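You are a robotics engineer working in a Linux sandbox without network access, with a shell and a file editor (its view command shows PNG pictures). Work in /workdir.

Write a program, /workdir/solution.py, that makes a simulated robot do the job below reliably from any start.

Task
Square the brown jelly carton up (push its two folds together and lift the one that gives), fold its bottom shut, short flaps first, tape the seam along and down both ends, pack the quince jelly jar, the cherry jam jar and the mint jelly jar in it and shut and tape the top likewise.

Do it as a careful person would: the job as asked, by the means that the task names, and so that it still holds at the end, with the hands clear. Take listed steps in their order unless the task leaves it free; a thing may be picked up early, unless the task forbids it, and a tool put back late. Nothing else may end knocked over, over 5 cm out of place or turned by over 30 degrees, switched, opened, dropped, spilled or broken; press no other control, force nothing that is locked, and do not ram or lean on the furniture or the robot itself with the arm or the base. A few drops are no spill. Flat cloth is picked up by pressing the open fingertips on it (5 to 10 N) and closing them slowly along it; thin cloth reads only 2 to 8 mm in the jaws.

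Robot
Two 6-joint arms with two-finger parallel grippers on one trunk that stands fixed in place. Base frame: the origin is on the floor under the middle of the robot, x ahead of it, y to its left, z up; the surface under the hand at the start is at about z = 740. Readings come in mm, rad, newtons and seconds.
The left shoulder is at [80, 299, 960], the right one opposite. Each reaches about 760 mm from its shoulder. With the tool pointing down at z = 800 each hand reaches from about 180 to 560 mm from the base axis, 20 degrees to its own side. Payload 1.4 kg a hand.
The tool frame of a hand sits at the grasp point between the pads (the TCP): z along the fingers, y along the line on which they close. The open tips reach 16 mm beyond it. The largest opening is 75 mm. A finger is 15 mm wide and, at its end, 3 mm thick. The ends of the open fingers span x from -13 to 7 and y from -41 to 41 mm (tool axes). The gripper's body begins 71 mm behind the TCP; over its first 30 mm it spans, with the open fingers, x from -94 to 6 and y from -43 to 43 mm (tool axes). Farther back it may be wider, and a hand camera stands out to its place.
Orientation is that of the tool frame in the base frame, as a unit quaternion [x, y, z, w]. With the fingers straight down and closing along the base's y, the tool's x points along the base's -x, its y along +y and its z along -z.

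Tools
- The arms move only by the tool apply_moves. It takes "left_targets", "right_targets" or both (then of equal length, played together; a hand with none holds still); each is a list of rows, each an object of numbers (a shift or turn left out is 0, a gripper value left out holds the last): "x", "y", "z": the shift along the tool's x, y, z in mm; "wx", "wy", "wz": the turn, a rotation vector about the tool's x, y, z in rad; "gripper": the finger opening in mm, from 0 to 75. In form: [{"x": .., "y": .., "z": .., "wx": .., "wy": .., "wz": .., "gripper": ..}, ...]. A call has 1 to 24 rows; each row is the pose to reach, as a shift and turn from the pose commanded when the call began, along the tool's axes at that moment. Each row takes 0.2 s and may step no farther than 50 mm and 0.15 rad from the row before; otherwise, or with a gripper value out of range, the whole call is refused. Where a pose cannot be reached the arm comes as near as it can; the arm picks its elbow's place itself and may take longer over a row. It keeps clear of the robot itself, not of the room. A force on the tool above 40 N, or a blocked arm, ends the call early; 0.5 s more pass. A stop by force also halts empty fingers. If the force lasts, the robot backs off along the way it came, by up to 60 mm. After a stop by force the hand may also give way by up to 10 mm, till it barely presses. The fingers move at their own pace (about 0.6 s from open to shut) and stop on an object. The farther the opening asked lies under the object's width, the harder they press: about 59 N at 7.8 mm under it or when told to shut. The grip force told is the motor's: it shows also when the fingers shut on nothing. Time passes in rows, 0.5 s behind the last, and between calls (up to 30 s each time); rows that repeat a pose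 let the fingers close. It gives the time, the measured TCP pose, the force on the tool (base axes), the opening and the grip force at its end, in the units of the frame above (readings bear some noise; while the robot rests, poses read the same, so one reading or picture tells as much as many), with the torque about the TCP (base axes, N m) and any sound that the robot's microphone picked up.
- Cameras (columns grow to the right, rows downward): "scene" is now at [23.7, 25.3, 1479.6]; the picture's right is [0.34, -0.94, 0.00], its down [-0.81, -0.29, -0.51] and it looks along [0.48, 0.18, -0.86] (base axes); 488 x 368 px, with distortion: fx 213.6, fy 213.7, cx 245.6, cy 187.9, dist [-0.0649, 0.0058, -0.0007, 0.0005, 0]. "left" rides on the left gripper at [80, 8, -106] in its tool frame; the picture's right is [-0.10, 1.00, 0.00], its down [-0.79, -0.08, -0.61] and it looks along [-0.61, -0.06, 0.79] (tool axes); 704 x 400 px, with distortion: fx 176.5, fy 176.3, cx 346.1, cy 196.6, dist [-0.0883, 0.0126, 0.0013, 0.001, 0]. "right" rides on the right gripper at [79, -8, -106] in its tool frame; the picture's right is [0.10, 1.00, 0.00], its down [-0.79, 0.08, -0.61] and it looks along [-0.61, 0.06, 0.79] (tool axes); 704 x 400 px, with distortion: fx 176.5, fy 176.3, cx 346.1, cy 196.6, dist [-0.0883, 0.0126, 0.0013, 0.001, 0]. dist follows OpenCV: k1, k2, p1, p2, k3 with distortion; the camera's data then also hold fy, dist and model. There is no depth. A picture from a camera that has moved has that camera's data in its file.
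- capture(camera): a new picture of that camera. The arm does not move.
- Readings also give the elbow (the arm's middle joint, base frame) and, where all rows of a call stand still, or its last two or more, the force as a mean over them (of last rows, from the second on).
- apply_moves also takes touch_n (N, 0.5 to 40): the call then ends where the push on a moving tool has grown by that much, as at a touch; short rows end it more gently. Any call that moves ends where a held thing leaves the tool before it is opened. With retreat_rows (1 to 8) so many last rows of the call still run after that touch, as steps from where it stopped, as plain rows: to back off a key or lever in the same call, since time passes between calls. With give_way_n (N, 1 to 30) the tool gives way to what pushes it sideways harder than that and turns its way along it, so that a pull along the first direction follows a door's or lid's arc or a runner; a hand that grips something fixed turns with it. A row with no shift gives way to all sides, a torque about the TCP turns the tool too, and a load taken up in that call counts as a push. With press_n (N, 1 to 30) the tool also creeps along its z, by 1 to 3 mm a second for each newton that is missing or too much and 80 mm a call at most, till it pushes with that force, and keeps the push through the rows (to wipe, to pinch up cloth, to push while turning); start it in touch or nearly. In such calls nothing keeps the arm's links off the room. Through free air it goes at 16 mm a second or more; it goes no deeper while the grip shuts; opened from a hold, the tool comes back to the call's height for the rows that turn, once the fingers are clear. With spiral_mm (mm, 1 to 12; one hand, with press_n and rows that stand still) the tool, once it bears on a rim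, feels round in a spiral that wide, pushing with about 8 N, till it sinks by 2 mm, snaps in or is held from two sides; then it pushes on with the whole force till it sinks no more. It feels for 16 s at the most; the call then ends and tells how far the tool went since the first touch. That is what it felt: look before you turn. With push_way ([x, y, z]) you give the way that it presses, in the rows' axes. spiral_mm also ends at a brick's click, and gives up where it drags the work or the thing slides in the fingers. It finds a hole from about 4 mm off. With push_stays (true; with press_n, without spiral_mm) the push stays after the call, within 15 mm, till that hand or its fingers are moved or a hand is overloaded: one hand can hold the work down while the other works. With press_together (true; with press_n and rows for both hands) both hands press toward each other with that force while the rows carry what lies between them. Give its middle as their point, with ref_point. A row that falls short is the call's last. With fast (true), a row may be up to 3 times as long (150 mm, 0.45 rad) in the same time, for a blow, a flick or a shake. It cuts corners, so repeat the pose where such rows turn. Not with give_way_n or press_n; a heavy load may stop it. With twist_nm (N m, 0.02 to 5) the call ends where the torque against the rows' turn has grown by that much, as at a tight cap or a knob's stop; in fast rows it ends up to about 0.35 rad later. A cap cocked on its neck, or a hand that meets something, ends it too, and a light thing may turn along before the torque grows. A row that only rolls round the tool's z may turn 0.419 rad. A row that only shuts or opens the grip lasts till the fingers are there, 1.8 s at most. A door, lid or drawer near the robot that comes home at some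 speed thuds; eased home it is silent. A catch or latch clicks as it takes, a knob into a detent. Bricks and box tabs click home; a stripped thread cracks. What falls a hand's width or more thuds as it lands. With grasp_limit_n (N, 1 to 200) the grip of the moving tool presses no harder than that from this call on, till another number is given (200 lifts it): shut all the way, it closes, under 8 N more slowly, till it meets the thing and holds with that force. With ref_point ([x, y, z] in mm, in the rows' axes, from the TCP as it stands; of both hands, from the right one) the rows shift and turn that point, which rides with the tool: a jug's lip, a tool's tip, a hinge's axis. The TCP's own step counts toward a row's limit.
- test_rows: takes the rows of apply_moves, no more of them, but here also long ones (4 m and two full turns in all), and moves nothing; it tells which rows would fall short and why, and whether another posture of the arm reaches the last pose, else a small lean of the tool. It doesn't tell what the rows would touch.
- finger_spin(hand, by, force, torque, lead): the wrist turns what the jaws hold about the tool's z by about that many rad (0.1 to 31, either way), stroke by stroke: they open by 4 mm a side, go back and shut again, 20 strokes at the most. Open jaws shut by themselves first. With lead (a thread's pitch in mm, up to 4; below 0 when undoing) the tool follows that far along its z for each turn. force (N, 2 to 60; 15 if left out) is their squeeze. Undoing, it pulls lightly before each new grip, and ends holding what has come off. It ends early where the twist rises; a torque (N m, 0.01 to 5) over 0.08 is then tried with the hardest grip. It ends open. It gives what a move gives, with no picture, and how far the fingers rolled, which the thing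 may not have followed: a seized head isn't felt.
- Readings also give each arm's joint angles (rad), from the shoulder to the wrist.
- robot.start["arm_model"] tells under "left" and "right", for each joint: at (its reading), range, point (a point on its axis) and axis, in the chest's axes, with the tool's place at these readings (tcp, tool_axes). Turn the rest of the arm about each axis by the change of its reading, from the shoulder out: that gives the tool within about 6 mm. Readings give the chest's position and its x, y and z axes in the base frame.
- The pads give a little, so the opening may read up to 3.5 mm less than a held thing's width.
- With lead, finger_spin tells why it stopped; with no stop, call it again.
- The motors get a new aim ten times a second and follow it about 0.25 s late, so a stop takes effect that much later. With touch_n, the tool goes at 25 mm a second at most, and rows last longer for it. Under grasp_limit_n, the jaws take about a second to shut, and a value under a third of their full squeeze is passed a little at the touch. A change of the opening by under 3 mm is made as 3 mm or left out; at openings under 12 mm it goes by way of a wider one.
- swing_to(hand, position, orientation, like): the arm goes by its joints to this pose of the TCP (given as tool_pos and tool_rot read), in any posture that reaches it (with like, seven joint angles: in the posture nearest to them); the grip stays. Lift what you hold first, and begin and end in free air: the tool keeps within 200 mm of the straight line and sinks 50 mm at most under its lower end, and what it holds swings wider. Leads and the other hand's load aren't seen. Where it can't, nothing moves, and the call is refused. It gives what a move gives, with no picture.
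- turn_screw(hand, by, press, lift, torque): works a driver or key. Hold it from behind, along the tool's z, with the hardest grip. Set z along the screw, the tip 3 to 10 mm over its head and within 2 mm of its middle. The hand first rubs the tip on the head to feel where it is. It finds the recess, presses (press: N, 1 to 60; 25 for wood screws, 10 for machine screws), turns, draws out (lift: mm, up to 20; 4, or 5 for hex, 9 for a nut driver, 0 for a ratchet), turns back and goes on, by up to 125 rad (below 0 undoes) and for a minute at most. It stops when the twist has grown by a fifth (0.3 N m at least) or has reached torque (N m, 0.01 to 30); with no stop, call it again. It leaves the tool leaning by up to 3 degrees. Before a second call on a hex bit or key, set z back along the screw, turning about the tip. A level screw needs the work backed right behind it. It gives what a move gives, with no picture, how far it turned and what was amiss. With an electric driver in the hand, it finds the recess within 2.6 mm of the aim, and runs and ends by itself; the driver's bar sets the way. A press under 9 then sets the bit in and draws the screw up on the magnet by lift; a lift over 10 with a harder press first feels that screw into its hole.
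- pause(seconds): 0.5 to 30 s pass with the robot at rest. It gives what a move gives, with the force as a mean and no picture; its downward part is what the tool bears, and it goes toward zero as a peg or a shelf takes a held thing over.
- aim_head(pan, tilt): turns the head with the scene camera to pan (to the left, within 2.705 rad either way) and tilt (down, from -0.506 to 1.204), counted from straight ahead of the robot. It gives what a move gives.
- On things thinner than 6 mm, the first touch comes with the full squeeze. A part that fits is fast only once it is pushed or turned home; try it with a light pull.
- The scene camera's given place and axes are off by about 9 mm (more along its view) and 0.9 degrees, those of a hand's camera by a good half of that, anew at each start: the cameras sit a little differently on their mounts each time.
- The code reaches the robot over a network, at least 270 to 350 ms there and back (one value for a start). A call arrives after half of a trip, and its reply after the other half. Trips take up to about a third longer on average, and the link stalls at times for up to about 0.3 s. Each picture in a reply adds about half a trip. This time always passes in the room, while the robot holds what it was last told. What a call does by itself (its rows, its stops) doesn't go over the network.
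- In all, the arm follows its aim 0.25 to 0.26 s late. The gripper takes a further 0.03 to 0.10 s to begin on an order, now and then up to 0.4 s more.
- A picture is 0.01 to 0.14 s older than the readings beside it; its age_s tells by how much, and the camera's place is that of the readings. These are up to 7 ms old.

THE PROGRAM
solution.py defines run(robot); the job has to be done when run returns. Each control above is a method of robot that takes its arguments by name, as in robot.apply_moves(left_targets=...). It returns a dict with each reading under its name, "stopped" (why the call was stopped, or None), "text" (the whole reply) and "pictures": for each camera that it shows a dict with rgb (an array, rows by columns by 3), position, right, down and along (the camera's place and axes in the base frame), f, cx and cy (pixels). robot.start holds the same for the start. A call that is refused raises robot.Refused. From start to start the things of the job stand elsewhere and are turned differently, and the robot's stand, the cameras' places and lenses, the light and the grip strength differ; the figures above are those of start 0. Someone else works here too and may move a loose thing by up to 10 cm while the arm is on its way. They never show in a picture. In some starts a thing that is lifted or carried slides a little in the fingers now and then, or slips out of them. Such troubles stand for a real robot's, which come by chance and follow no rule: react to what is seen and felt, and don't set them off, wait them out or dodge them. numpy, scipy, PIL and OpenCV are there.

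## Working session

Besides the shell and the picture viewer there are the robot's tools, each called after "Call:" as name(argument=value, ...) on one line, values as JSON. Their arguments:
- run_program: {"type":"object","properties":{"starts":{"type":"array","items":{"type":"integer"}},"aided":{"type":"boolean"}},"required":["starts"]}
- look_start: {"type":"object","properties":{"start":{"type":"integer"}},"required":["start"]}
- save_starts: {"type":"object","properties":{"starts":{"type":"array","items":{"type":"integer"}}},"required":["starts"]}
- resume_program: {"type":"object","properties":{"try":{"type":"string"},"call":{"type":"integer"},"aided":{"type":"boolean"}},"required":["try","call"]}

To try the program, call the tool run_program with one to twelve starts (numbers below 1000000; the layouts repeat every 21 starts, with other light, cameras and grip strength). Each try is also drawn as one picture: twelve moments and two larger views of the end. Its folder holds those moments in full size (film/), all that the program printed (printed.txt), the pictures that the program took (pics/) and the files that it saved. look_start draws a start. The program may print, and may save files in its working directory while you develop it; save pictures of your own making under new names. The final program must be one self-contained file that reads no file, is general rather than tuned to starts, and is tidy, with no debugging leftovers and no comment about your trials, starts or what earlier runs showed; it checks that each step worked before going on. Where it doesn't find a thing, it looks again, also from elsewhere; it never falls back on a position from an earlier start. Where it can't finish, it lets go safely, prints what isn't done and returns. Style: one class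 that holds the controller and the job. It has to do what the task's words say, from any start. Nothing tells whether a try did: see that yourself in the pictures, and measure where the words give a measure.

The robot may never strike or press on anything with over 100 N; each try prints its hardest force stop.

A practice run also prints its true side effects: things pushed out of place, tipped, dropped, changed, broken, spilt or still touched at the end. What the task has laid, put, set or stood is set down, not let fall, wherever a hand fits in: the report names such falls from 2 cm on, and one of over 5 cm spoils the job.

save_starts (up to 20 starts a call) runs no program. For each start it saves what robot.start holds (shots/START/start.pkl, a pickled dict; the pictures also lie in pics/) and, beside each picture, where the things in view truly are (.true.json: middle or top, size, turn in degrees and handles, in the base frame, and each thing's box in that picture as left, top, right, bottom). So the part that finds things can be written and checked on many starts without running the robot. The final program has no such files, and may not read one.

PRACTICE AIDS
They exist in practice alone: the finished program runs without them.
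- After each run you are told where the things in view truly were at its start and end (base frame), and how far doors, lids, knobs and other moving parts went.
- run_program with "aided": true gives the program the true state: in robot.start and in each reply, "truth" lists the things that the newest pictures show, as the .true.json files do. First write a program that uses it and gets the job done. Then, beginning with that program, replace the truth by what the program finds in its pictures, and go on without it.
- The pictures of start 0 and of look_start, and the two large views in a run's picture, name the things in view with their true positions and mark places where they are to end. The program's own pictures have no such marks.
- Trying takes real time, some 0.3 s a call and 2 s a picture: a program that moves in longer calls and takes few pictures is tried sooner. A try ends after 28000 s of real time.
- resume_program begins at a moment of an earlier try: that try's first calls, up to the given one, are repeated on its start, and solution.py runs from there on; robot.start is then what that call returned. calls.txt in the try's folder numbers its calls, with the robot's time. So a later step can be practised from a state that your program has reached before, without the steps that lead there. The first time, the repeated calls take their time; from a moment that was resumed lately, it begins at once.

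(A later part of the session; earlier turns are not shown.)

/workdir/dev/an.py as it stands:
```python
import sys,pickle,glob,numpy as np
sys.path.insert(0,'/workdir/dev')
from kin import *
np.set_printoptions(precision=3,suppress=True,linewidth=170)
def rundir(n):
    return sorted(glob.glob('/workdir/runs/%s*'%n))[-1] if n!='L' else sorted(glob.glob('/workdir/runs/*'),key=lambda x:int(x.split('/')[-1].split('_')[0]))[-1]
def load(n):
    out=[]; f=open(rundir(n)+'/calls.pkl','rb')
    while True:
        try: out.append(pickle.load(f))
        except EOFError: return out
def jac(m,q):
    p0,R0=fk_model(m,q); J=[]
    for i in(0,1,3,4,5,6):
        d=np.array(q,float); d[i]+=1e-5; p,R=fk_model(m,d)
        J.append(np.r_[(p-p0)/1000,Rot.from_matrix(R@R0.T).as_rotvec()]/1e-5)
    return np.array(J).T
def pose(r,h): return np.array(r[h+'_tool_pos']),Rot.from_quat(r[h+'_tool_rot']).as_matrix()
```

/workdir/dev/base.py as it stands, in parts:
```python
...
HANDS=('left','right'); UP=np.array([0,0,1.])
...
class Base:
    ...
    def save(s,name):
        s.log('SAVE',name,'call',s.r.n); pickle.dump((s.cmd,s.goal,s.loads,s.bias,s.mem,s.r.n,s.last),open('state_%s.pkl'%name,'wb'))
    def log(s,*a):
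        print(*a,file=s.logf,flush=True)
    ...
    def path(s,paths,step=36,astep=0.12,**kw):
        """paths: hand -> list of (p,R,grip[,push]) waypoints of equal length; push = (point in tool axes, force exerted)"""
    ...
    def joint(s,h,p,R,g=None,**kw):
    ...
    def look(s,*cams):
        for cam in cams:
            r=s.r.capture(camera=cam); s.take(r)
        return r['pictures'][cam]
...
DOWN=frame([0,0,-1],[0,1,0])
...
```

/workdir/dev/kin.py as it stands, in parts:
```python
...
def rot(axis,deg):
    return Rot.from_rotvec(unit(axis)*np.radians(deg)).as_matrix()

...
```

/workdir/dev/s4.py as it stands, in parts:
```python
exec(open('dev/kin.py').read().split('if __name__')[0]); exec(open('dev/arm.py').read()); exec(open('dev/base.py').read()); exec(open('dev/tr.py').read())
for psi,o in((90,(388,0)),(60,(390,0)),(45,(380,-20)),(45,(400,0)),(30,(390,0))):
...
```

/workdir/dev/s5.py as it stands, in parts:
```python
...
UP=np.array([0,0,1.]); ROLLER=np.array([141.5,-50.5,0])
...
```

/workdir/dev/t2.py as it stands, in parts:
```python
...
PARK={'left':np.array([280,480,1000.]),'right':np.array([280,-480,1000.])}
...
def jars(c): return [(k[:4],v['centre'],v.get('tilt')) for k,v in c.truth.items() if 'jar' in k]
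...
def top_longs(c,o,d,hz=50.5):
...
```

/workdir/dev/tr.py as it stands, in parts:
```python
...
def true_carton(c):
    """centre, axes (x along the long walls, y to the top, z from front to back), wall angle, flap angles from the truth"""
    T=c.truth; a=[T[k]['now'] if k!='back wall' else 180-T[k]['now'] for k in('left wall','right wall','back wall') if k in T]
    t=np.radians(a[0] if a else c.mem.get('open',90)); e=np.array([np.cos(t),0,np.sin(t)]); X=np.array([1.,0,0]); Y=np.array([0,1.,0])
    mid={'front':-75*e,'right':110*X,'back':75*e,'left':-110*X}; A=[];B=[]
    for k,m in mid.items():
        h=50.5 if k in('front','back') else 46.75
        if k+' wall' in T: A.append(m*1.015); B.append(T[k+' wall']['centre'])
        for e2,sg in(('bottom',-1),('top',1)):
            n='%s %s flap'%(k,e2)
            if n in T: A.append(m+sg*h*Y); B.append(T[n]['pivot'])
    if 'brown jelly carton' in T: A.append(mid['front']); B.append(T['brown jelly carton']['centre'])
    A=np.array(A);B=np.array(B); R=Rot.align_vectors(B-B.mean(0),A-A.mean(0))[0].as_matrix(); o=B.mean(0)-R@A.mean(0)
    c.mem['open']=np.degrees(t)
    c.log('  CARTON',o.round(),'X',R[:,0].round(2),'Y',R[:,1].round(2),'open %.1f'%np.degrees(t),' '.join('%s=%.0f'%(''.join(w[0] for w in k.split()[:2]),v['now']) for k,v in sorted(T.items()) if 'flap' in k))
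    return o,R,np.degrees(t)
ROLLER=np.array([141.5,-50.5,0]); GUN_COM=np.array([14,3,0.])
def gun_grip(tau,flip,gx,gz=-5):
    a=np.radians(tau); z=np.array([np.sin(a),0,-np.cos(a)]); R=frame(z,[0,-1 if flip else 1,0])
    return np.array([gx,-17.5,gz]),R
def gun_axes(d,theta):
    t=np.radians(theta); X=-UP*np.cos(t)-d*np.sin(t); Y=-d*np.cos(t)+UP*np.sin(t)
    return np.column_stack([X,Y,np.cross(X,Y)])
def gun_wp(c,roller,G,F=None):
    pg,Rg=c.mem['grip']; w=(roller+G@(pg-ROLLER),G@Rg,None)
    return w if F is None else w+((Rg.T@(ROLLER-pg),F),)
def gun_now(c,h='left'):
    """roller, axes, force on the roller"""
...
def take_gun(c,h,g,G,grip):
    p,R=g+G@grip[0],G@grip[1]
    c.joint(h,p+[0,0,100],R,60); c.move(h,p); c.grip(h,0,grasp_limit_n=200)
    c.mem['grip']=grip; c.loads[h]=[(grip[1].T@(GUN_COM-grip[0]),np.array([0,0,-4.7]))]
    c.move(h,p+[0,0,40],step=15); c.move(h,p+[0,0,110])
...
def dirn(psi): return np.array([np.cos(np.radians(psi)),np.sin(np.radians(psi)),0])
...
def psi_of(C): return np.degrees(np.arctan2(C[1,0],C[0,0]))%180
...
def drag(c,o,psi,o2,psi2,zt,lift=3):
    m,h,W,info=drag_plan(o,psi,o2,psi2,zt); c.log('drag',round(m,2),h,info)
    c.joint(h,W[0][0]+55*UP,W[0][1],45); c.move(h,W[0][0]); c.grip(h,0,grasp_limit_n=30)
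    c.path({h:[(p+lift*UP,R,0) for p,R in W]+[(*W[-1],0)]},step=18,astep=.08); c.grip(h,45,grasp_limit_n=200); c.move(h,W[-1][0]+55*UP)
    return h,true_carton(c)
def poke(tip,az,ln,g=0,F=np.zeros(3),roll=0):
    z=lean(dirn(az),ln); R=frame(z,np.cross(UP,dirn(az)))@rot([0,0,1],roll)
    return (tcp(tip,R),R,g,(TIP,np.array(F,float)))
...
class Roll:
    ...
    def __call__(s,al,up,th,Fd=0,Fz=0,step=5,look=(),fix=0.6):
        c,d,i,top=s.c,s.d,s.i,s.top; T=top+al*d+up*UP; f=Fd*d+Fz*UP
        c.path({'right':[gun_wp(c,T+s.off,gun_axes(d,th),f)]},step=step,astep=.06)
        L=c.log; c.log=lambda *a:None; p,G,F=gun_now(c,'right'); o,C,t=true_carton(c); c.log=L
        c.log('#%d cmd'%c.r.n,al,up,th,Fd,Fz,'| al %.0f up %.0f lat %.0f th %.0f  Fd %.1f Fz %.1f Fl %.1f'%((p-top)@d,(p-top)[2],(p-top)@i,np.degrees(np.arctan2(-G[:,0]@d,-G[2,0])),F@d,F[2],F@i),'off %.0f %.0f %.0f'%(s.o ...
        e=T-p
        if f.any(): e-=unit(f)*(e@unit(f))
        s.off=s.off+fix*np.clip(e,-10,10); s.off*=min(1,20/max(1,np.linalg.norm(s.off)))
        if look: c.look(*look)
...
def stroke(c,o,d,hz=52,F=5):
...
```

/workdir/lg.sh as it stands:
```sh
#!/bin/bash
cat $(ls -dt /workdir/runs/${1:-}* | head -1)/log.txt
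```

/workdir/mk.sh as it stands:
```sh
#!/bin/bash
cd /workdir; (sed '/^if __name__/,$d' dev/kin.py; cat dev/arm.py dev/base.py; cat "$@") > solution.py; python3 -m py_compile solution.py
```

View /workdir/tmp/m.png

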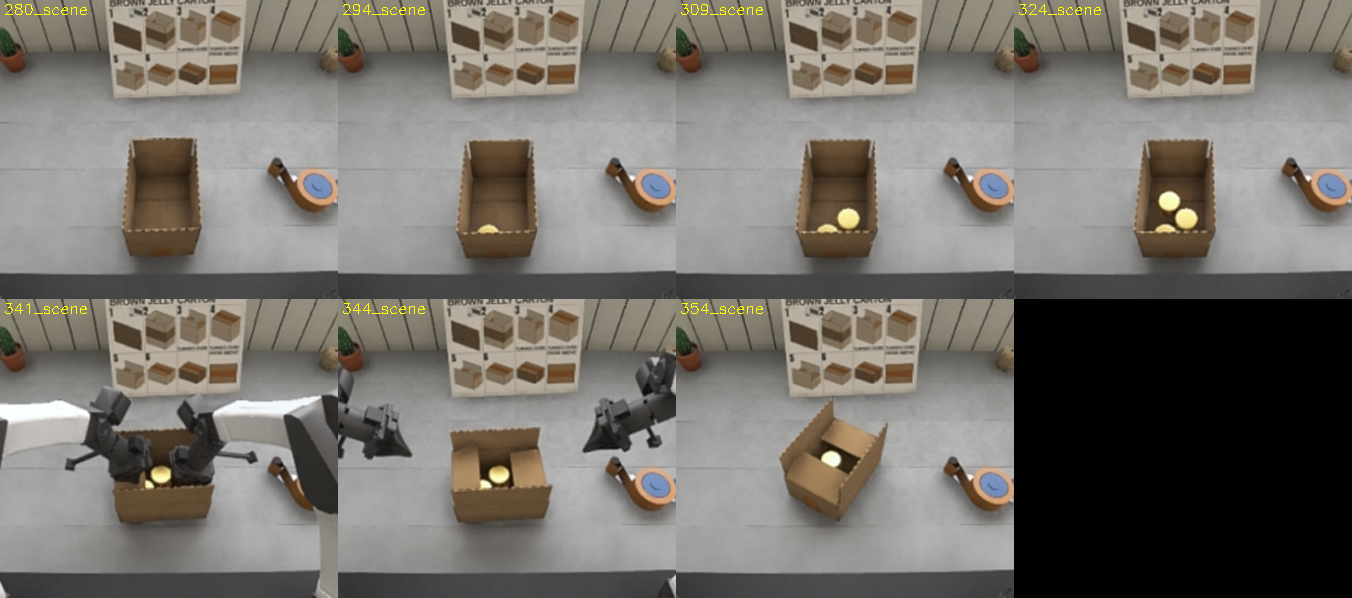

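```bash
cd /workdir; python3 - <<'E'
s=open('dev/tr.py').read()
s=s.replace("""    A=np.array(A);B=np.array(B); R=Rot""","""    if len(A)<3:
        T0=T.get('brown jelly carton'); c.log('  few',T0); return c.mem['carton']
    A=np.array(A);B=np.array(B); R=Rot""")
s=s.replace("""    return o,R,np.degrees(t)
ROLLER""","""    c.mem['carton']=o,R,np.degrees(t); return o,R,np.degrees(t)
ROLLER""")
open('dev/tr.py','w').write(s)
E
cat > dev/e32.py <<'E'
def run(robot):
    c=Base(robot,6,('058','shorts')); c.quiet=True
    o,C,t=true_carton(c)
    for h in HANDS: c.joint(h,PARK[h],DOWN,20)
    h,(o,C,t)=drag(c,o,psi_of(C),[450,10],151,918); c.log(jars(c)); c.joint(h,PARK[h],DOWN,20); c.look('scene'); c.save('station')
    top_longs(c,o,dirn(psi_of(C))); c.look('scene'); c.save('held')
    d=dirn(psi_of(C))
    g,G=np.array([397,-444,769.]),rot(UP,80)
    c.joint('right',[380,-400,980],DOWN,60)
    take_gun(c,'right',g,G,gun_grip(20,True,-50)); gun_now(c,'right')
    G=gun_axes(d,0); r=o-160*d+5*UP
    c.joint('right',*gun_wp(c,r+[-40,-120,60],gun_axes(dirn(130),0))[:2]); c.path({'right':[gun_wp(c,r,G)]}); gun_now(c,'right'); o,C,t=true_carton(c); c.save('gun')
    stroke(c,o,d)
    c.look('scene'); c.joint('right',*gun_wp(c,np.array([400,-300,950.]),gun_axes(dirn(120),0))[:2]); c.look('scene'); true_carton(c)
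    i=np.cross(UP,d); at=lambda across,along,up=0:o+(54.5+up)*UP+across*i+along*d
    c.path({'left':[poke(at(-52,20),-105,45,0),poke(at(-150,20,80),-65,60,0)]}); true_carton(c); c.save('taped'); c.look('scene')
E
sed -i "s/if 'bottom flap' in k and k\[0\] in 'bf'/if 'flap' in k and k[0] in 'bf'/" dev/tr.py
./mk.sh dev/tr.py dev/t2.py dev/e32.py
```

```text
(no output)
```

Call:
resume_program(try="058_start6", call=280, aided=true)

```text
start 6: the program ran to its end; ended at 738 s after 96 calls; force stops 0; side effects: none; picture: runs/059_start6/film.png
truly, at the start (base frame, mm): quince jelly jar middle [517.0, 249.0, 776.0], turned 7.0 degrees; brown jelly carton inside top [435.0, 36.0, 818.0], turned -104.0 degrees; cherry jam jar middle [635.0, -6.0, 776.0], turned -33.0 degrees; mint jelly jar middle [336.0, -267.0, 776.0], turned -78.0 degrees; brown jelly carton back bottom flap middle [356.0, -99.0, 751.0], turned to 0.0 degrees (shut 90.0, open 0.0); brown jelly carton left bottom flap middle [404.0, 80.0, 748.0], turned to 0.0 degrees (shut 90.0, open 0.0); brown jelly carton back wall middle [442.0, -121.0, 751.0], turned to 178.0 degrees (shut 90.0, open 0.0); brown jelly carton front bottom flap middle [392.0, 46.0, 742.0], turned to 0.0 degrees (shut 90.0, open 0.0); brown jelly carton left wall middle [487.0, 59.0, 748.0], turned to 2.0 degrees (shut 90.0, open 0.0); brown jelly carton back top flap middle [528.0, -142.0, 751.0], turned to 0.0 degrees (shut 90.0, open 0.0); brown jelly carton left top flap middle [569.0, 38.0, 748.0], turned to 0.0 degrees (shut 90.0, open 0.0); blue tape gun middle [539.0, -406.0, 769.0], turned 10.0 degrees
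truly, at the end (base frame, mm): brown jelly carton middle [445.0, 46.0, 793.0], turned 158.0 degrees; quince jelly jar middle [485.0, 131.0, 779.0], turned -65.0 degrees; brown jelly carton inside top [473.0, 117.0, 748.0], turned 158.0 degrees; cherry jam jar middle [406.0, 167.0, 783.0], turned -16.0 degrees; mint jelly jar middle [441.0, 101.0, 782.0], turned -45.0 degrees; brown jelly carton back top flap middle [504.0, 189.0, 881.0], turned to -1.0 degrees (shut 90.0, open 0.0); brown jelly carton back wall middle [503.0, 188.0, 792.0], turned to 89.5 degrees (shut 90.0, open 0.0); brown jelly carton right top flap middle [401.0, 145.0, 857.0], turned to 62.0 degrees (shut 90.0, open 0.0); brown jelly carton left top flap middle [543.0, 90.0, 836.0], turned to 95.5 degrees (shut 90.0, open 0.0); brown jelly carton front top flap middle [445.0, 45.0, 882.0], turned to -0.9 degrees (shut 90.0, open 0.0); brown jelly carton right wall middle [370.0, 158.0, 793.0], turned to 90.5 degrees (shut 90.0, open 0.0); brown jelly carton left bottom flap middle [543.0, 90.0, 746.0], turned to 89.7 degrees (shut 90.0, open 0.0); carton leaflet middle [861.0, -48.0, 873.0], turned -87.0 degrees; blue tape gun middle [470.0, -229.0, 767.0], turned 120.0 degrees
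truly, parts that move: brown jelly carton back bottom flap turns from 90 (shut) to 0 (open) degrees: 0 at the start, 0 to 90.2 on the way, 90 at the end; brown jelly carton left bottom flap turns from 90 (shut) to 0 (open) degrees: 0 at the start, 0 to 89.9 on the way, 89.7 at the end; brown jelly carton back wall turns from 90 (shut) to 0 (open) degrees: 178 at the start, 89.5 to 178 on the way, 89.5 at the end; brown jelly carton front bottom flap turns from 90 (shut) to 0 (open) degrees: 0 at the start, 0 to 90.1 on the way, 90 at the end; brown jelly carton left wall turns from 90 (shut) to 0 (open) degrees: 2 at the start, 2 to 87.5 on the way, 87.4 at the end; brown jelly carton back top flap turns from 90 (shut) to 0 (open) degrees: 0 at the start, -11.6 to 1.1 on the way, -1 at the end; brown jelly carton left top flap turns from 90 (shut) to 0 (open) degrees: 0 at the start, 0 to 159.2 on the way, 95.5 at the end; brown jelly carton front top flap turns from 90 (shut) to 0 (open) degrees: 0.7 at the start, -4.2 to 12.1 on the way, -0.9 at the end
```

```bash
cd /workdir; ./lg.sh | sed 's/array//g; s/  */ /g' | cut -c1-200; ./v.py L 4 1.3 '*scene:120,60,380,290'
```

```text
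 CARTON [398. 7. 792.] X [-0.05 1. -0. ] Y [-0. 0. 1.] open 87.4 bb=90 bt=-1 ft=-0 lb=90 lt=96 rt=62
drag 0.42 left (0, 0, 30, -1, np.float64(58.020544437273))
 CARTON [451. 8. 792.] X [-0.85 0.52 -0. ] Y [-0. -0. 1.] open 87.4 bb=90 bt=-1 ft=-0 lb=90 lt=96 rt=62
[('quin', [459.0, 22.0, 779.0], 0), ('cher', [391.0, 71.0, 783.0], 0), ('mint', [405.0, 9.0, 783.0], 0)]
SAVE station call 290
[451. 7. 792.] 148 bt=-1 ft=-0 lb=90 lt=96 rt=104 [(([400., 80., 838.]), ([ 1.3, -1.2, 13. ])), (([353., -86., 898.]), ([-1.1, -2.1, 1.4]))]
r a 6 r 57 al -1 Fn 6.9 Ft 1.7 N 0.6 T -0.7 [451. 8. 792.] 148 bb=90 bt=-1 fb=90 ft=6 lb=90 lt=96 rt=104 [(([400., 80., 838.]), ([ 1.4, -1.2, 12.9])), (([381., -37., 899.]), ([-3.5, -5.6, 2.6]))]
r a 13 r 49 al -2 Fn 7.7 Ft 0.4 N 1.0 T 0.3 [451. 8. 792.] 148 bb=90 bt=-1 fb=90 ft=12 lb=90 lt=96 rt=104 [(([400., 80., 838.]), ([ 1.4, -1.2, 12.9])), (([383., -31., 891.]), ([-3.9, -6.1, 2.5]))]
r a 25 r 50 al -1 Fn 7.9 Ft -0.9 N 1.0 T 1.0 [460. 22. 792.] 155 bb=90 bt=-1 fb=90 ft=10 lb=90 lt=96 rt=104 [(([400., 80., 837.]), ([ 1.5, -1.2, 12.8])), (([390., -23., 890.]), ([-3.7, -6.5, 2.7]))]
r a 39 r 35 al -1 Fn 7.4 Ft -2.4 N 0.6 T 1.2 [464. 32. 792.] 158 bb=90 bt=-1 fb=90 ft=8 lb=90 lt=96 rt=104 [(([400., 81., 837.]), ([ 1.4, -1.1, 12.8])), (([391., -22., 872.]), ([-3.6, -6.4, 2.6]))]
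r a 75 r 16 al -3 Fn 5.6 Ft -3.9 N -1.2 T 1.2 [464. 32. 792.] 158 bb=90 bt=-1 fb=90 ft=4 lb=90 lt=96 rt=104 [(([400., 80., 837.]), ([ 1.4, -1.1, 12.9])), (([387., -25., 848.]), ([-2.9, -5.9, 1.8]))]
r a 116 r 17 al -3 Fn 5.8 Ft -4.9 N -3.0 T 1.2 [465. 33. 792.] 159 bb=90 bt=-1 fb=90 ft=2 lb=90 lt=96 rt=104 [(([399., 80., 837.]), ([ 1.4, -1.1, 12.9])), (([387., -24., 837.]), ([-3.2, -6.3, 2.9]))]
r a 108 r 25 al 2 Fn 6.8 Ft -6.2 N -3.0 T 1.2 [469. 45. 792.] 164 bb=90 bt=-1 fb=90 ft=2 lb=90 lt=96 rt=104 [(([399., 80., 837.]), ([ 1.4, -1.1, 12.8])), (([396., -19., 837.]), ([-3.4, -7.1, 4.8]))]
r a 106 r 30 al 11 Fn 9.4 Ft -8.9 N -3.0 T 1.2 [469. 48. 792.] 165 bb=90 bt=-1 fb=90 ft=2 lb=90 lt=96 rt=104 [(([399., 81., 836.]), ([ 1.5, -1.1, 12.7])), (([406., -20., 837.]), ([-3.7, -9.1, 8.6]))]
[469. 48. 792.] 165 bb=90 bt=-1 fb=90 ft=2 lb=90 lt=96 rt=104 [(([399., 81., 836.]), ([ 1.5, -1.2, 12.7])), (([347., -72., 780.]), ([-0.8, -0.9, 3.1]))]
SAVE first call 306
[474. 55. 792.] 162 bb=90 bt=-8 fb=90 ft=2 lb=90 lt=96 rt=62 [(([480., 120., 916.]), ([-2.3, -1.9, 2.9])), (([347., -72., 780.]), ([-0.8, -0.8, 3.2]))]
l a 21 r 63 al 1 Fn 0.8 Ft 2.7 N -2.0 T -1.2 [474. 55. 792.] 162 bt=1 ft=2 lb=90 lt=96 rt=62 [(([451., 76., 903.]), ([0.5, 0.2, 2.8])), (([347., -72., 780.]), ([-0.8, -0.8, 3.2]))]
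l a 32 r 60 al 5 Fn 1.1 Ft 2.2 N -3.0 T -1.2 [474. 55. 792.] 162 bt=1 ft=2 lb=90 lt=96 rt=62 [(([442., 70., 896.]), ([0.6, 0.2, 2.4])), (([347., -72., 780.]), ([-0.8, -0.8, 3.2]))]
l a 49 r 58 al 11 Fn 0.8 Ft 1.4 N -3.0 T -1.2 [474. 55. 792.] 162 bt=1 ft=2 lb=90 lt=96 rt=62 [(([430., 63., 884.]), ([ 0.8, -0.3, 1.6])), (([347., -72., 780.]), ([-0.8, -0.8, 3.1]))]
l a 50 r 52 al 8 Fn 3.4 Ft 1.4 N -3.0 T -0.8 [474. 55. 792.] 162 bt=1 ft=2 lb=90 lt=96 rt=62 [(([434., 63., 879.]), ([0.5, 1.8, 3.2])), (([347., -72., 780.]), ([-0.8, -0.8, 3.1]))]
l a 53 r 49 al 5 Fn 5.2 Ft 0.2 N -3.0 T 0.1 [474. 55. 792.] 162 bt=1 ft=2 lb=90 lt=96 rt=64 [(([438., 63., 875.]), ([0.7, 3.3, 4.2])), (([347., -72., 780.]), ([-0.8, -0.8, 3.1]))]
l a 61 r 48 al 1 Fn 5.4 Ft -1.0 N -2.9 T 1.2 [474. 55. 792.] 162 bt=1 ft=2 lb=90 lt=96 rt=68 [(([439., 57., 870.]), ([1.4, 3.2, 4.3])), (([364., -53., 783.]), ([ 0.3, 0.9, -1.4]))]
l a 77 r 50 al 0 Fn 3.6 Ft -1.8 N -3.0 T 1.2 [467. 51. 792.] 161 bt=-0 ft=2 lb=90 lt=96 rt=77 [(([436., 51., 858.]), ([2.4, 1.8, 3. ])), (([364., -53., 783.]), ([ 0.3, 0.8, -1.4]))]
l a 83 r 49 al -1 Fn 5.6 Ft -2.5 N -2.7 T 1.2 [467. 51. 792.] 161 bt=1 ft=2 lb=90 lt=96 rt=80 [(([437., 50., 853.]), ([0.9, 3. , 5.3])), (([364., -53., 783.]), ([ 0.3, 0.8, -1.4]))]
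[467. 51. 792.] 161 bt=1 ft=2 lb=90 lt=96 rt=82 [(([437., 49., 852.]), ([-1.7, 2.9, 12. ])), (([364., -53., 783.]), ([ 0.3, 0.8, -1.4]))]
[454. 59. 792.] 164 bt=0 ft=2 lb=90 lt=96 rt=103 (([397.07350367, 45.3017271 , 834.71715184]), ([-0.56736116, 0.10540002, 10.3397157 ])) [437.18239766 49.30754336 851.98836263]
[454. 59. 792.] 164 bt=0 ft=2 lb=90 lt=96 rt=103
[454. 59. 792.] 164 bt=0 ft=-4 lb=90 lt=96 rt=103 (([398.52216618, 45.47306346, 832.55913304]), ([ 0.03078753, -1.63852875, 13.12270332])) [-0.6, 4.3, 11.9]
SAVE held call 325
 ROLLER [ 471. -310. 880.] X [0.17 0.98 0.01] F [ 0.3 0.8 -0.2] g 21.7 ctr [ 396. -441. 879.] [396.0, -442.0, 878.0] ('h', ([ 398., -535., 878.]), [397.0, -537.0, 878.0])
 !! stopped in row 23 (right hand): the held thing left the tool; the commanded pose is now the measured one ['heard: thud', 'stopped in row 23 (right hand): the held thing left the tool; the commande
 ROLLER [627. -67. 844.] X [ 0.16 0.03 -0.99] F [ 0.4 -0.2 4.9] g 0.0 ctr [647. -97. 990.] [470.0, -229.0, 767.0] ('h', ([ 618., -91., 1080.]), [503.0, -318.0, 761.0])
 CARTON [453. 59. 792.] X [-0.96 0.27 -0. ] Y [-0. 0. 1.] open 90.5 bt=0 ft=-2 lt=96 rt=98
SAVE gun call 333
#334 cmd -150 -60 -8 0 0 | al -175 up -16 lat -28 th -2 Fd -0.9 Fz 4.6 Fl -0.4 off 0 0 0 [453. 59. 792.] bt=0 ft=-2
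#335 cmd -140 -60 -8 0 0 | al -163 up -28 lat -18 th -3 Fd -0.8 Fz 4.0 Fl -0.6 off 2 -6 8 [453. 59. 792.] bt=0 ft=-2
#336 cmd -132 -60 -8 0 0 | al -149 up -35 lat -13 th -3 Fd -0.7 Fz 4.0 Fl -0.5 off 6 -12 13 [453. 59. 792.] bt=0 ft=-2
#337 cmd -125 -60 -8 1 0 | al -122 up -40 lat -11 th -6 Fd -0.8 Fz 3.9 Fl -0.5 off 8 -13 13 [453. 59. 792.] bt=0 ft=-2
#338 cmd -125 -60 -8 5 0 | al -49 up -41 lat 7 th -16 Fd -1.1 Fz 4.3 Fl -0.5 off 8 -13 13 [453. 59. 792.] bt=0 ft=-2
#339 cmd -125 -35 -8 5 0 | al -46 up -20 lat 10 th -17 Fd -0.8 Fz 3.6 Fl -0.5 off 8 -13 13 [453. 59. 792.] bt=0 ft=-2
#340 cmd -125 -8 -8 5 0 | al -45 up 7 lat 9 th -17 Fd -0.6 Fz 3.4 Fl -1.0 off 8 -13 13 [453. 59. 792.] bt=0 ft=-2
#341 cmd -128 -3 -8 0 0 | al -135 up 21 lat -15 th -3 Fd -0.3 Fz 3.6 Fl -1.4 off 8 -13 13 [453. 59. 792.] bt=0 ft=-2
#342 cmd -128 18 -6 0 0 | al -139 up 41 lat -13 th -1 Fd -0.4 Fz 3.8 Fl -0.8 off 8 -13 13 [453. 59. 792.] bt=0 ft=-2
#343 cmd -102 18 0 0 0 | al -116 up 50 lat -20 th 5 Fd -0.3 Fz 4.1 Fl -0.7 off 8 -13 13 [453. 59. 792.] bt=0 ft=-2
#344 cmd -102 13 0 0 -1 | al -116 up 42 lat -15 th 5 Fd -0.5 Fz 5.0 Fl -0.3 off 8 -13 13 [453. 59. 792.] bt=0 ft=-2
#345 cmd -102 13 0 0 -5 | al -103 up 6 lat 9 th 2 Fd -0.5 Fz 5.4 Fl -0.2 off 8 -13 13 [453. 59. 792.] bt=0 ft=-2
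#346 cmd -75 13 2 0 -5 | al -74 up -3 lat 13 th 3 Fd -0.4 Fz 4.0 Fl -0.8 off 8 -13 13 [453. 59. 792.] bt=0 ft=-2
#347 cmd -48 13 5 0 -5 | al -47 up -4 lat 15 th 6 Fd -0.5 Fz 3.8 Fl -0.9 off 8 -13 13 [453. 59. 792.] bt=0 ft=-2
 !! None ['left hand out of reach, approached as far as the arm can: row 2 (row 2: the arm would meet the other arm; short by 4.0 mm and 0.017 rad)']
SAVE side call 348
 !! None ['right hand out of reach, approached as far as the arm can: row 1 (row 1: the arm would meet the other arm; short by 5.0 mm and 0.017 rad)']
#349 cmd -20 13 12 0 -5 | al -47 up -4 lat 15 th 6 Fd -0.5 Fz 4.5 Fl -0.4 off 8 -13 13 [453. 59. 792.] bt=0 ft=-2
 !! None ['right hand out of reach, approached as far as the arm can: row 1 (row 1: the arm would meet the other arm; short by 4.0 mm and 0.017 rad)']
#350 cmd 10 13 22 0 -5 | al -47 up -4 lat 15 th 6 Fd -0.5 Fz 4.5 Fl -0.4 off 8 -13 13 [453. 59. 792.] bt=0 ft=-2
 !! None ['right hand out of reach, approached as far as the arm can: row 1 (row 1: the arm would meet the other arm; short by 4.0 mm and 0.035 rad)']
#351 cmd 50 13 35 0 -5 | al -47 up -4 lat 15 th 6 Fd -0.5 Fz 4.5 Fl -0.4 off 8 -13 13 [453. 59. 792.] bt=0 ft=-2
 !! None ['right hand out of reach, approached as far as the arm can: row 1 (row 1: the arm would meet the other arm; short by 5.0 mm and 0.035 rad)']
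#352 cmd 85 13 46 0 -5 | al -47 up -4 lat 15 th 6 Fd -0.5 Fz 4.5 Fl -0.4 off 8 -13 13 [453. 59. 792.] bt=0 ft=-2
 !! None ['right hand out of reach, approached as far as the arm can: row 1 (row 1: the arm would meet the other arm; short by 5.0 mm and 0.035 rad)']
#353 cmd 106 13 52 0 -5 | al -47 up -4 lat 15 th 6 Fd -0.5 Fz 4.5 Fl -0.4 off 8 -13 13 [453. 59. 792.] bt=0 ft=-2
SAVE edge call 353
 !! None ['right hand out of reach, approached as far as the arm can: row 6 (row 6: the arm would meet the other arm; short by 6.0 mm and 0.017 rad)']
#354 cmd 110 17 54 0 0 | al -58 up 44 lat -25 th 14 Fd -0.3 Fz 4.4 Fl -0.2 off 8 -13 13 [453. 59. 792.] bt=0 ft=-2
 !! None ['right hand out of reach, approached as far as the arm can: row 14 (row 14: the arm would meet the other arm; short by 4.0 mm and 0.0 rad)']
#355 cmd 133 15 54 0 0 | al -42 up 96 lat -57 th 26 Fd -0.0 Fz 4.3 Fl 0.2 off 8 -13 13 [453. 59. 792.] bt=0 ft=-2
 !! None ['right hand out of reach, approached as far as the arm can: row 11 (row 11: the arm would meet the other arm; short by 5.0 mm and 0.0 rad)']
#356 cmd 133 -14 54 0 0 | al -27 up 150 lat -79 th 35 Fd 0.2 Fz 4.2 Fl 0.4 off 12 -14 8 [453. 59. 792.] bt=0 ft=-2
 !! None ['right hand out of reach, approached as far as the arm can: row 15 (row 15: the arm would meet the other arm; short by 7.0 mm and 0.017 rad)']
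#357 cmd 125 -14 54 -1 0 | al -15 up 188 lat -81 th 45 Fd 0.3 Fz 4.0 Fl 0.5 off 14 -14 4 [453. 59. 792.] bt=0 ft=-2
#361 cmd 125 -14 54 -5 0 | al 85 up 14 lat 30 th 62 Fd 0.7 Fz 3.4 Fl 0.3 off 14 -14 4 [452. 87. 792.] bt=-12 ft=-1
#362 cmd 125 -38 54 -5 0 | al 86 up -10 lat 28 th 62 Fd 0.9 Fz 3.6 Fl 0.3 off 14 -14 4 [452. 87. 792.] bt=-12 ft=-1
#363 cmd 125 -62 54 -5 0 | al 87 up -35 lat 28 th 62 Fd 1.0 Fz 3.4 Fl 0.5 off 14 -14 4 [452. 87. 792.] bt=-12 ft=-1
SAVE down call 363
#364 cmd 125 -62 46 -5 0 | al 82 up -37 lat 25 th 54 Fd 1.3 Fz 4.1 Fl 1.0 off 14 -14 4 [452. 87. 792.] bt=-12 ft=-1
#365 cmd 125 -62 40 -5 0 | al 78 up -36 lat 22 th 49 Fd 1.6 Fz 4.6 Fl 1.7 off 14 -14 4 [453. 87. 792.] bt=-12 ft=-1
#366 cmd 125 -62 34 -5 0 | al 74 up -34 lat 12 th 43 Fd 1.2 Fz 4.8 Fl 1.5 off 14 -14 4 [453. 87. 792.] bt=-12 ft=-1
#367 cmd 125 -62 28 -5 0 | al 71 up -34 lat 3 th 37 Fd 0.5 Fz 4.5 Fl 0.8 off 14 -14 4 [453. 87. 792.] bt=-12 ft=-1
#368 cmd 150 -62 30 0 0 | al 166 up -39 lat -25 th 30 Fd 0.3 Fz 4.6 Fl 0.9 off 14 -14 4 [453. 87. 792.] bt=-11 ft=-1
#369 cmd 170 -40 30 0 0 | al 185 up -23 lat -22 th 30 Fd -0.5 Fz 2.9 Fl -0.9 off 14 -14 4 [453. 87. 792.] bt=-11 ft=-1
 !! None ['right hand out of reach, approached as far as the arm can: row 10 (row 10: the arm would meet the other arm; short by 4.0 mm and 0.0 rad)']
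#370 cmd 170 30 30 0 0 | al 185 up 24 lat -21 th 30 Fd 0.1 Fz 4.5 Fl 0.1 off 14 -14 4 [453. 88. 792.] bt=-11 ft=-1
 !! None ['right hand out of reach, approached as far as the arm can: row 1 (row 1: the arm would meet the other arm; short by 22.0 mm and 0.052 rad)']
#371 cmd 170 80 30 0 0 | al 185 up 24 lat -21 th 30 Fd 0.1 Fz 4.5 Fl 0.1 off 14 -14 4 [453. 88. 792.] bt=-11 ft=-1
 !! None ['right hand out of reach, approached as far as the arm can: row 1 (row 1: the arm would meet the other arm; short by 33.0 mm and 0.052 rad)']
 CARTON [453. 88. 793.] X [-0.91 0.41 -0. ] Y [0. 0. 1.] open 90.5 bt=-11 ft=-1 lb=90 lt=96 rt=104
 CARTON [474. 117. 793.] X [-0.93 0.37 -0. ] Y [-0. 0. 1.] open 90.5 bt=-1 ft=-1 lb=90 lt=96 rt=62
SAVE taped call 375
/workdir/runs/059_start6 8 (598, 1352, 3)
```

View /workdir/tmp/m.png

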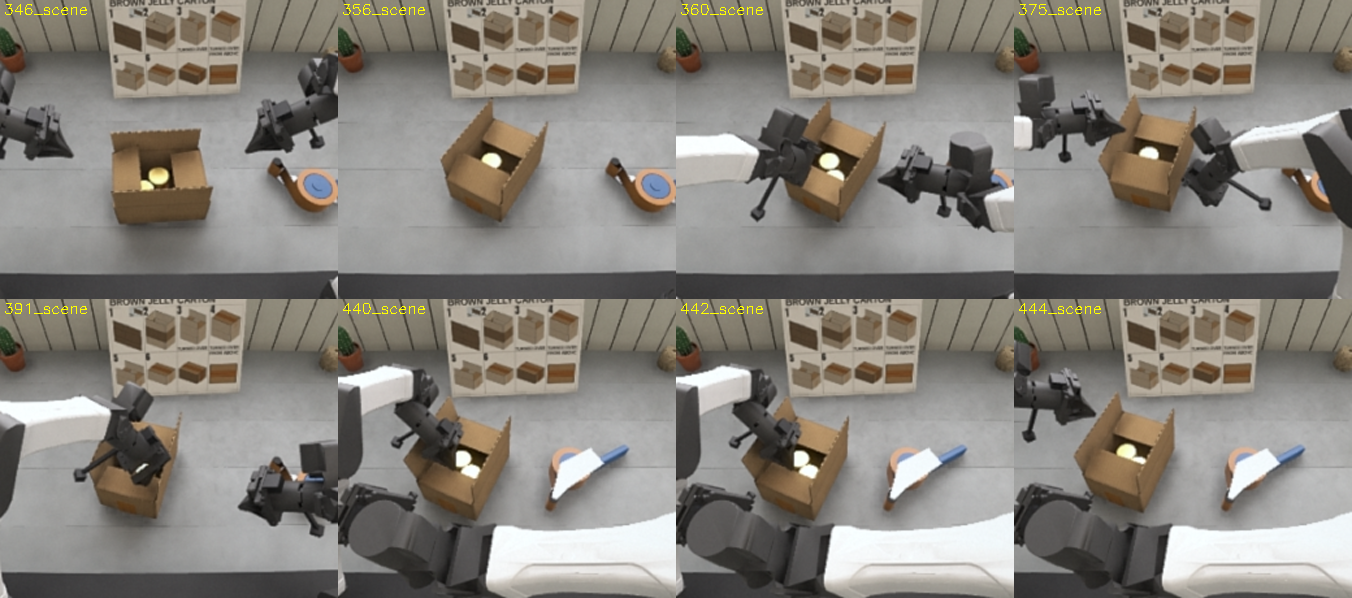

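```bash
cd /workdir; python3 - <<'E'
import sys; sys.path.insert(0,'dev')
from an import *
for run in('055','059'):
    C=load(run)
    for k,(n,kw,r) in enumerate(C):
        if r.get('stopped') and 'left the' in r['stopped']:
            for n,kw,r in C[k-3:k+1]:
                h='right' if 'right_targets' in kw else 'left'
                print(run,n,len(kw.get(h+'_targets',[])),{a:b for a,b in kw.items() if 'targets' not in a},r['clock'],r[h+'_tool_pos'],pose(r,h)[1][:,2].round(2),pose(r,h)[1][:,1].round(2),r[h+'_grip_width'],r[h+'_finger_force'],r[h+'_ft_force'],r['stopped'])
            print([t for t in r['truth'] if 'gun' in t['name'] or 'cherry' in t['name']])
E
grep -l "left the tool" runs/*/log.txt; tail -3 runs/059_start6/calls.txt | cut -c1-200
```

```text
055 apply_moves 8 {} 449.9 [268.6, -603.0, 878.6] [-0.04  0.08 -1.  ] [0.83 0.56 0.02] 74.9 0.1 [-2.6, 4.1, -1.1] None
055 apply_moves 3 {} 451.6 [270.2, -607.3, 810.5] [-0.03  0.07 -1.  ] [0.83 0.56 0.02] 74.9 0.1 [2.5, -2.6, -0.1] None
055 apply_moves 2 {'grasp_limit_n': 35} 454.1 [270.0, -605.0, 808.9] [-0.03  0.08 -1.  ] [0.83 0.56 0.02] 49.7 29.9 [-1.3, 1.4, 0.0] None
055 apply_moves 2 {} 456.2 [271.2, -603.7, 883.0] [-0.04  0.08 -1.  ] [0.83 0.56 0.01] 10.1 0.1 [-3.1, 3.3, 0.1] stopped in row 2 (right hand): the held thing left the tool; the commanded pose is now the measured one
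[{'name': 'cherry jam jar', 'centre': [348.0, 24.0, 780.0], 'size': [54.0, 54.0, 72.0], 'yaw': -29.0, 'tilt': 0, 'foot_top_z': [744.0, 816.0]}, {'name': 'blue tape gun', 'centre': [397.0, -444.0, 769.0], 'size': [307.0, 125.0, 58.0], 'yaw': 80.0, 'tilt': 0, 'foot_top_z': [740.0, 798.0], 'handles': [[399.0, -539.0, 769.0]]}]
059 apply_moves 2 {'grasp_limit_n': 200} 641.1 [405.0, -503.5, 766.1] [ 0.09  0.33 -0.94] [ 0.98 -0.2   0.02] 21.7 50.0 [0.5, -0.6, 0.5] None
059 apply_moves 3 {} 642.5 [404.6, -501.0, 803.8] [ 0.09  0.34 -0.93] [ 0.98 -0.21  0.02] 21.7 49.6 [-1.1, 0.2, -5.2] None
059 apply_moves 2 {} 643.8 [404.7, -499.4, 876.0] [ 0.1   0.34 -0.94] [ 0.98 -0.21  0.02] 21.7 50.5 [-1.1, 0.3, -6.3] None
059 apply_moves 23 {} 649.7 [578.7, -228.3, 1090.0] [ 0.76  0.61 -0.23] [-0.63  0.77 -0.05] 0.0 38.2 [-0.4, 0.3, -0.6] stopped in row 23 (right hand): the held thing left the tool; the commanded pose is now the measured one
[{'name': 'cherry jam jar', 'centre': [380.0, 102.0, 783.0], 'size': [54.0, 54.0, 72.0], 'yaw': -10.0, 'tilt': 0, 'foot_top_z': [747.0, 819.0]}, {'name': 'blue tape gun', 'centre': [470.0, -229.0, 767.0], 'size': [307.0, 125.0, 58.0], 'yaw': 120.0, 'tilt': 176, 'foot_top_z': [727.0, 808.0], 'handles': [[503.0, -318.0, 761.0]]}]
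runs/007_start6/log.txt
runs/055_start6/log.txt
runs/059_start6/log.txt
374 734.5 s capture
375 737.5 s apply_moves
376 737.8 s capture
```

```bash
cd /workdir; grep -B6 -A3 "left the tool" runs/007_start6/log.txt | cut -c1-220; python3 - <<'E'
import sys; sys.path.insert(0,'dev')
from an import *
for run in('007','055','059'):
    C=load(run)
    for k,(n,kw,r) in enumerate(C):
        if r.get('stopped') and 'left the' in r['stopped']:
            h='right' if 'right_targets' in kw else 'left'
            print(run,len(kw[h+'_targets']),r['clock']-C[k-1][2]['clock'],r['text'][-700:].split('head pan')[-1])
            for n,kw,r in C[k:k+4]: print([ (t['name'][:6],t['centre'],t['tilt']) for t in r.get('truth',[]) if 'jar' in t['name']])
E
ls runs/059_start6 runs/059_start6/film; sed -n 328,336p runs/059_start6/calls.txt
```

```text
   !! stopped in row 1 (left hand): the held thing left the tool; the commanded pose is now the measured one ['stopped in row 1 (left hand): the held thing left the tool; the commanded pose is now the measured one']
   !! stopped in row 3 (right hand): the held thing left the tool; the commanded pose is now the measured one ['stopped in row 3 (right hand): the held thing left the tool; the commanded pose is now the measured one']
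SAVE jars call 25
UNREACHABLE left [510.7283073  156.26607091 812.25671109] [ 0.12098444  1.46527756  0.24485712  1.5619409   0.9161733  -0.26105892]
#26 r [ 409 -252  812] err [ 2 -1  1] [0 0 0] F [ 4 -2  0] [ 0 -1  0] g 0.0
007 10 1.3000000000000007 , tilt: [-0.002, 1.0]
stopped in row 1 (left hand): the held thing left the tool; the commanded pose is now the measured one
[('quince', [455.0, 248.0, 767.0], 90), ('cherry', [635.0, -6.0, 776.0], 0), ('mint j', [336.0, -267.0, 776.0], 0)]
[('quince', [455.0, 248.0, 767.0], 90), ('cherry', [635.0, -6.0, 776.0], 0), ('mint j', [336.0, -267.0, 776.0], 0)]
[('quince', [455.0, 248.0, 767.0], 90), ('cherry', [635.0, -6.0, 776.0], 0), ('mint j', [336.0, -267.0, 776.0], 0)]
[('quince', [455.0, 248.0, 767.0], 90), ('cherry', [635.0, -6.0, 776.0], 0), ('mint j', [336.0, -267.0, 776.0], 0)]
007 3 1.6999999999999993 , tilt: [-0.002, 1.0]
stopped in row 3 (right hand): the held thing left the tool; the commanded pose is now the measured one
[('quince', [455.0, 248.0, 767.0], 90), ('cherry', [635.0, -6.0, 776.0], 0), ('mint j', [330.0, -271.0, 776.0], 0)]
[('quince', [455.0, 248.0, 767.0], 90), ('cherry', [635.0, -6.0, 776.0], 0), ('mint j', [330.0, -271.0, 776.0], 0)]
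[('quince', [455.0, 248.0, 767.0], 90), ('cherry', [635.0, -6.0, 776.0], 0), ('mint j', [330.0, -271.0, 776.0], 0)]
[('quince', [455.0, 248.0, 767.0], 90), ('cherry', [635.0, -6.0, 776.0], 0), ('mint j', [330.0, -271.0, 776.0], 0)]
055 2 2.099999999999966 , tilt: [-0.002, 1.0]
stopped in row 2 (right hand): the held thing left the tool; the commanded pose is now the measured one
[('quince', [300.0, 559.0, 776.0], 0), ('cherry', [348.0, 24.0, 780.0], 0), ('mint j', [270.0, -597.0, 776.0], 0)]
[('quince', [300.0, 559.0, 776.0], 0), ('cherry', [348.0, 24.0, 780.0], 0), ('mint j', [270.0, -597.0, 776.0], 0)]
[('quince', [300.0, 559.0, 776.0], 0), ('cherry', [348.0, 24.0, 780.0], 0), ('mint j', [270.0, -597.0, 776.0], 0)]
[('quince', [300.0, 559.0, 776.0], 0), ('cherry', [348.0, 24.0, 780.0], 0), ('mint j', [270.0, -597.0, 776.0], 0)]
059 23 5.900000000000091 , tilt: [-0.002, 1.0]
heard: thud
stopped in row 23 (right hand): the held thing left the tool; the commanded pose is now the measured one
[('quince', [461.0, 74.0, 779.0], 0), ('cherry', [380.0, 102.0, 783.0], 0), ('mint j', [417.0, 42.0, 782.0], 8)]
[('quince', [461.0, 74.0, 779.0], 0), ('cherry', [380.0, 102.0, 783.0], 0), ('mint j', [417.0, 42.0, 782.0], 8)]
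[('quince', [461.0, 74.0, 779.0], 0), ('cherry', [380.0, 102.0, 783.0], 0), ('mint j', [417.0, 42.0, 782.0], 9)]
[('quince', [461.0, 74.0, 779.0], 0), ('cherry', [380.0, 102.0, 783.0], 0), ('mint j', [417.0, 42.0, 782.0], 9)]
runs/059_start6:
calls.pkl
calls.txt
film
film.png
log.txt
pics
printed.txt
solution.py
state_down.pkl
state_edge.pkl
state_first.pkl
state_gun.pkl
state_held.pkl
state_side.pkl
state_station.pkl
state_taped.pkl

runs/059_start6/film:
00_420s.png
01_444s.png
02_494s.png
03_521s.png
04_552s.png
05_581s.png
06_610s.png
07_631s.png
08_704s.png
09_733s.png
10_738s.png
11_738s.png
328 639.5 s apply_moves
329 641.1 s apply_moves
330 642.5 s apply_moves
331 643.8 s apply_moves
332 649.7 s apply_moves
333 651.7 s apply_moves
334 653.5 s apply_moves
335 655.2 s apply_moves
336 656.6 s apply_moves
```

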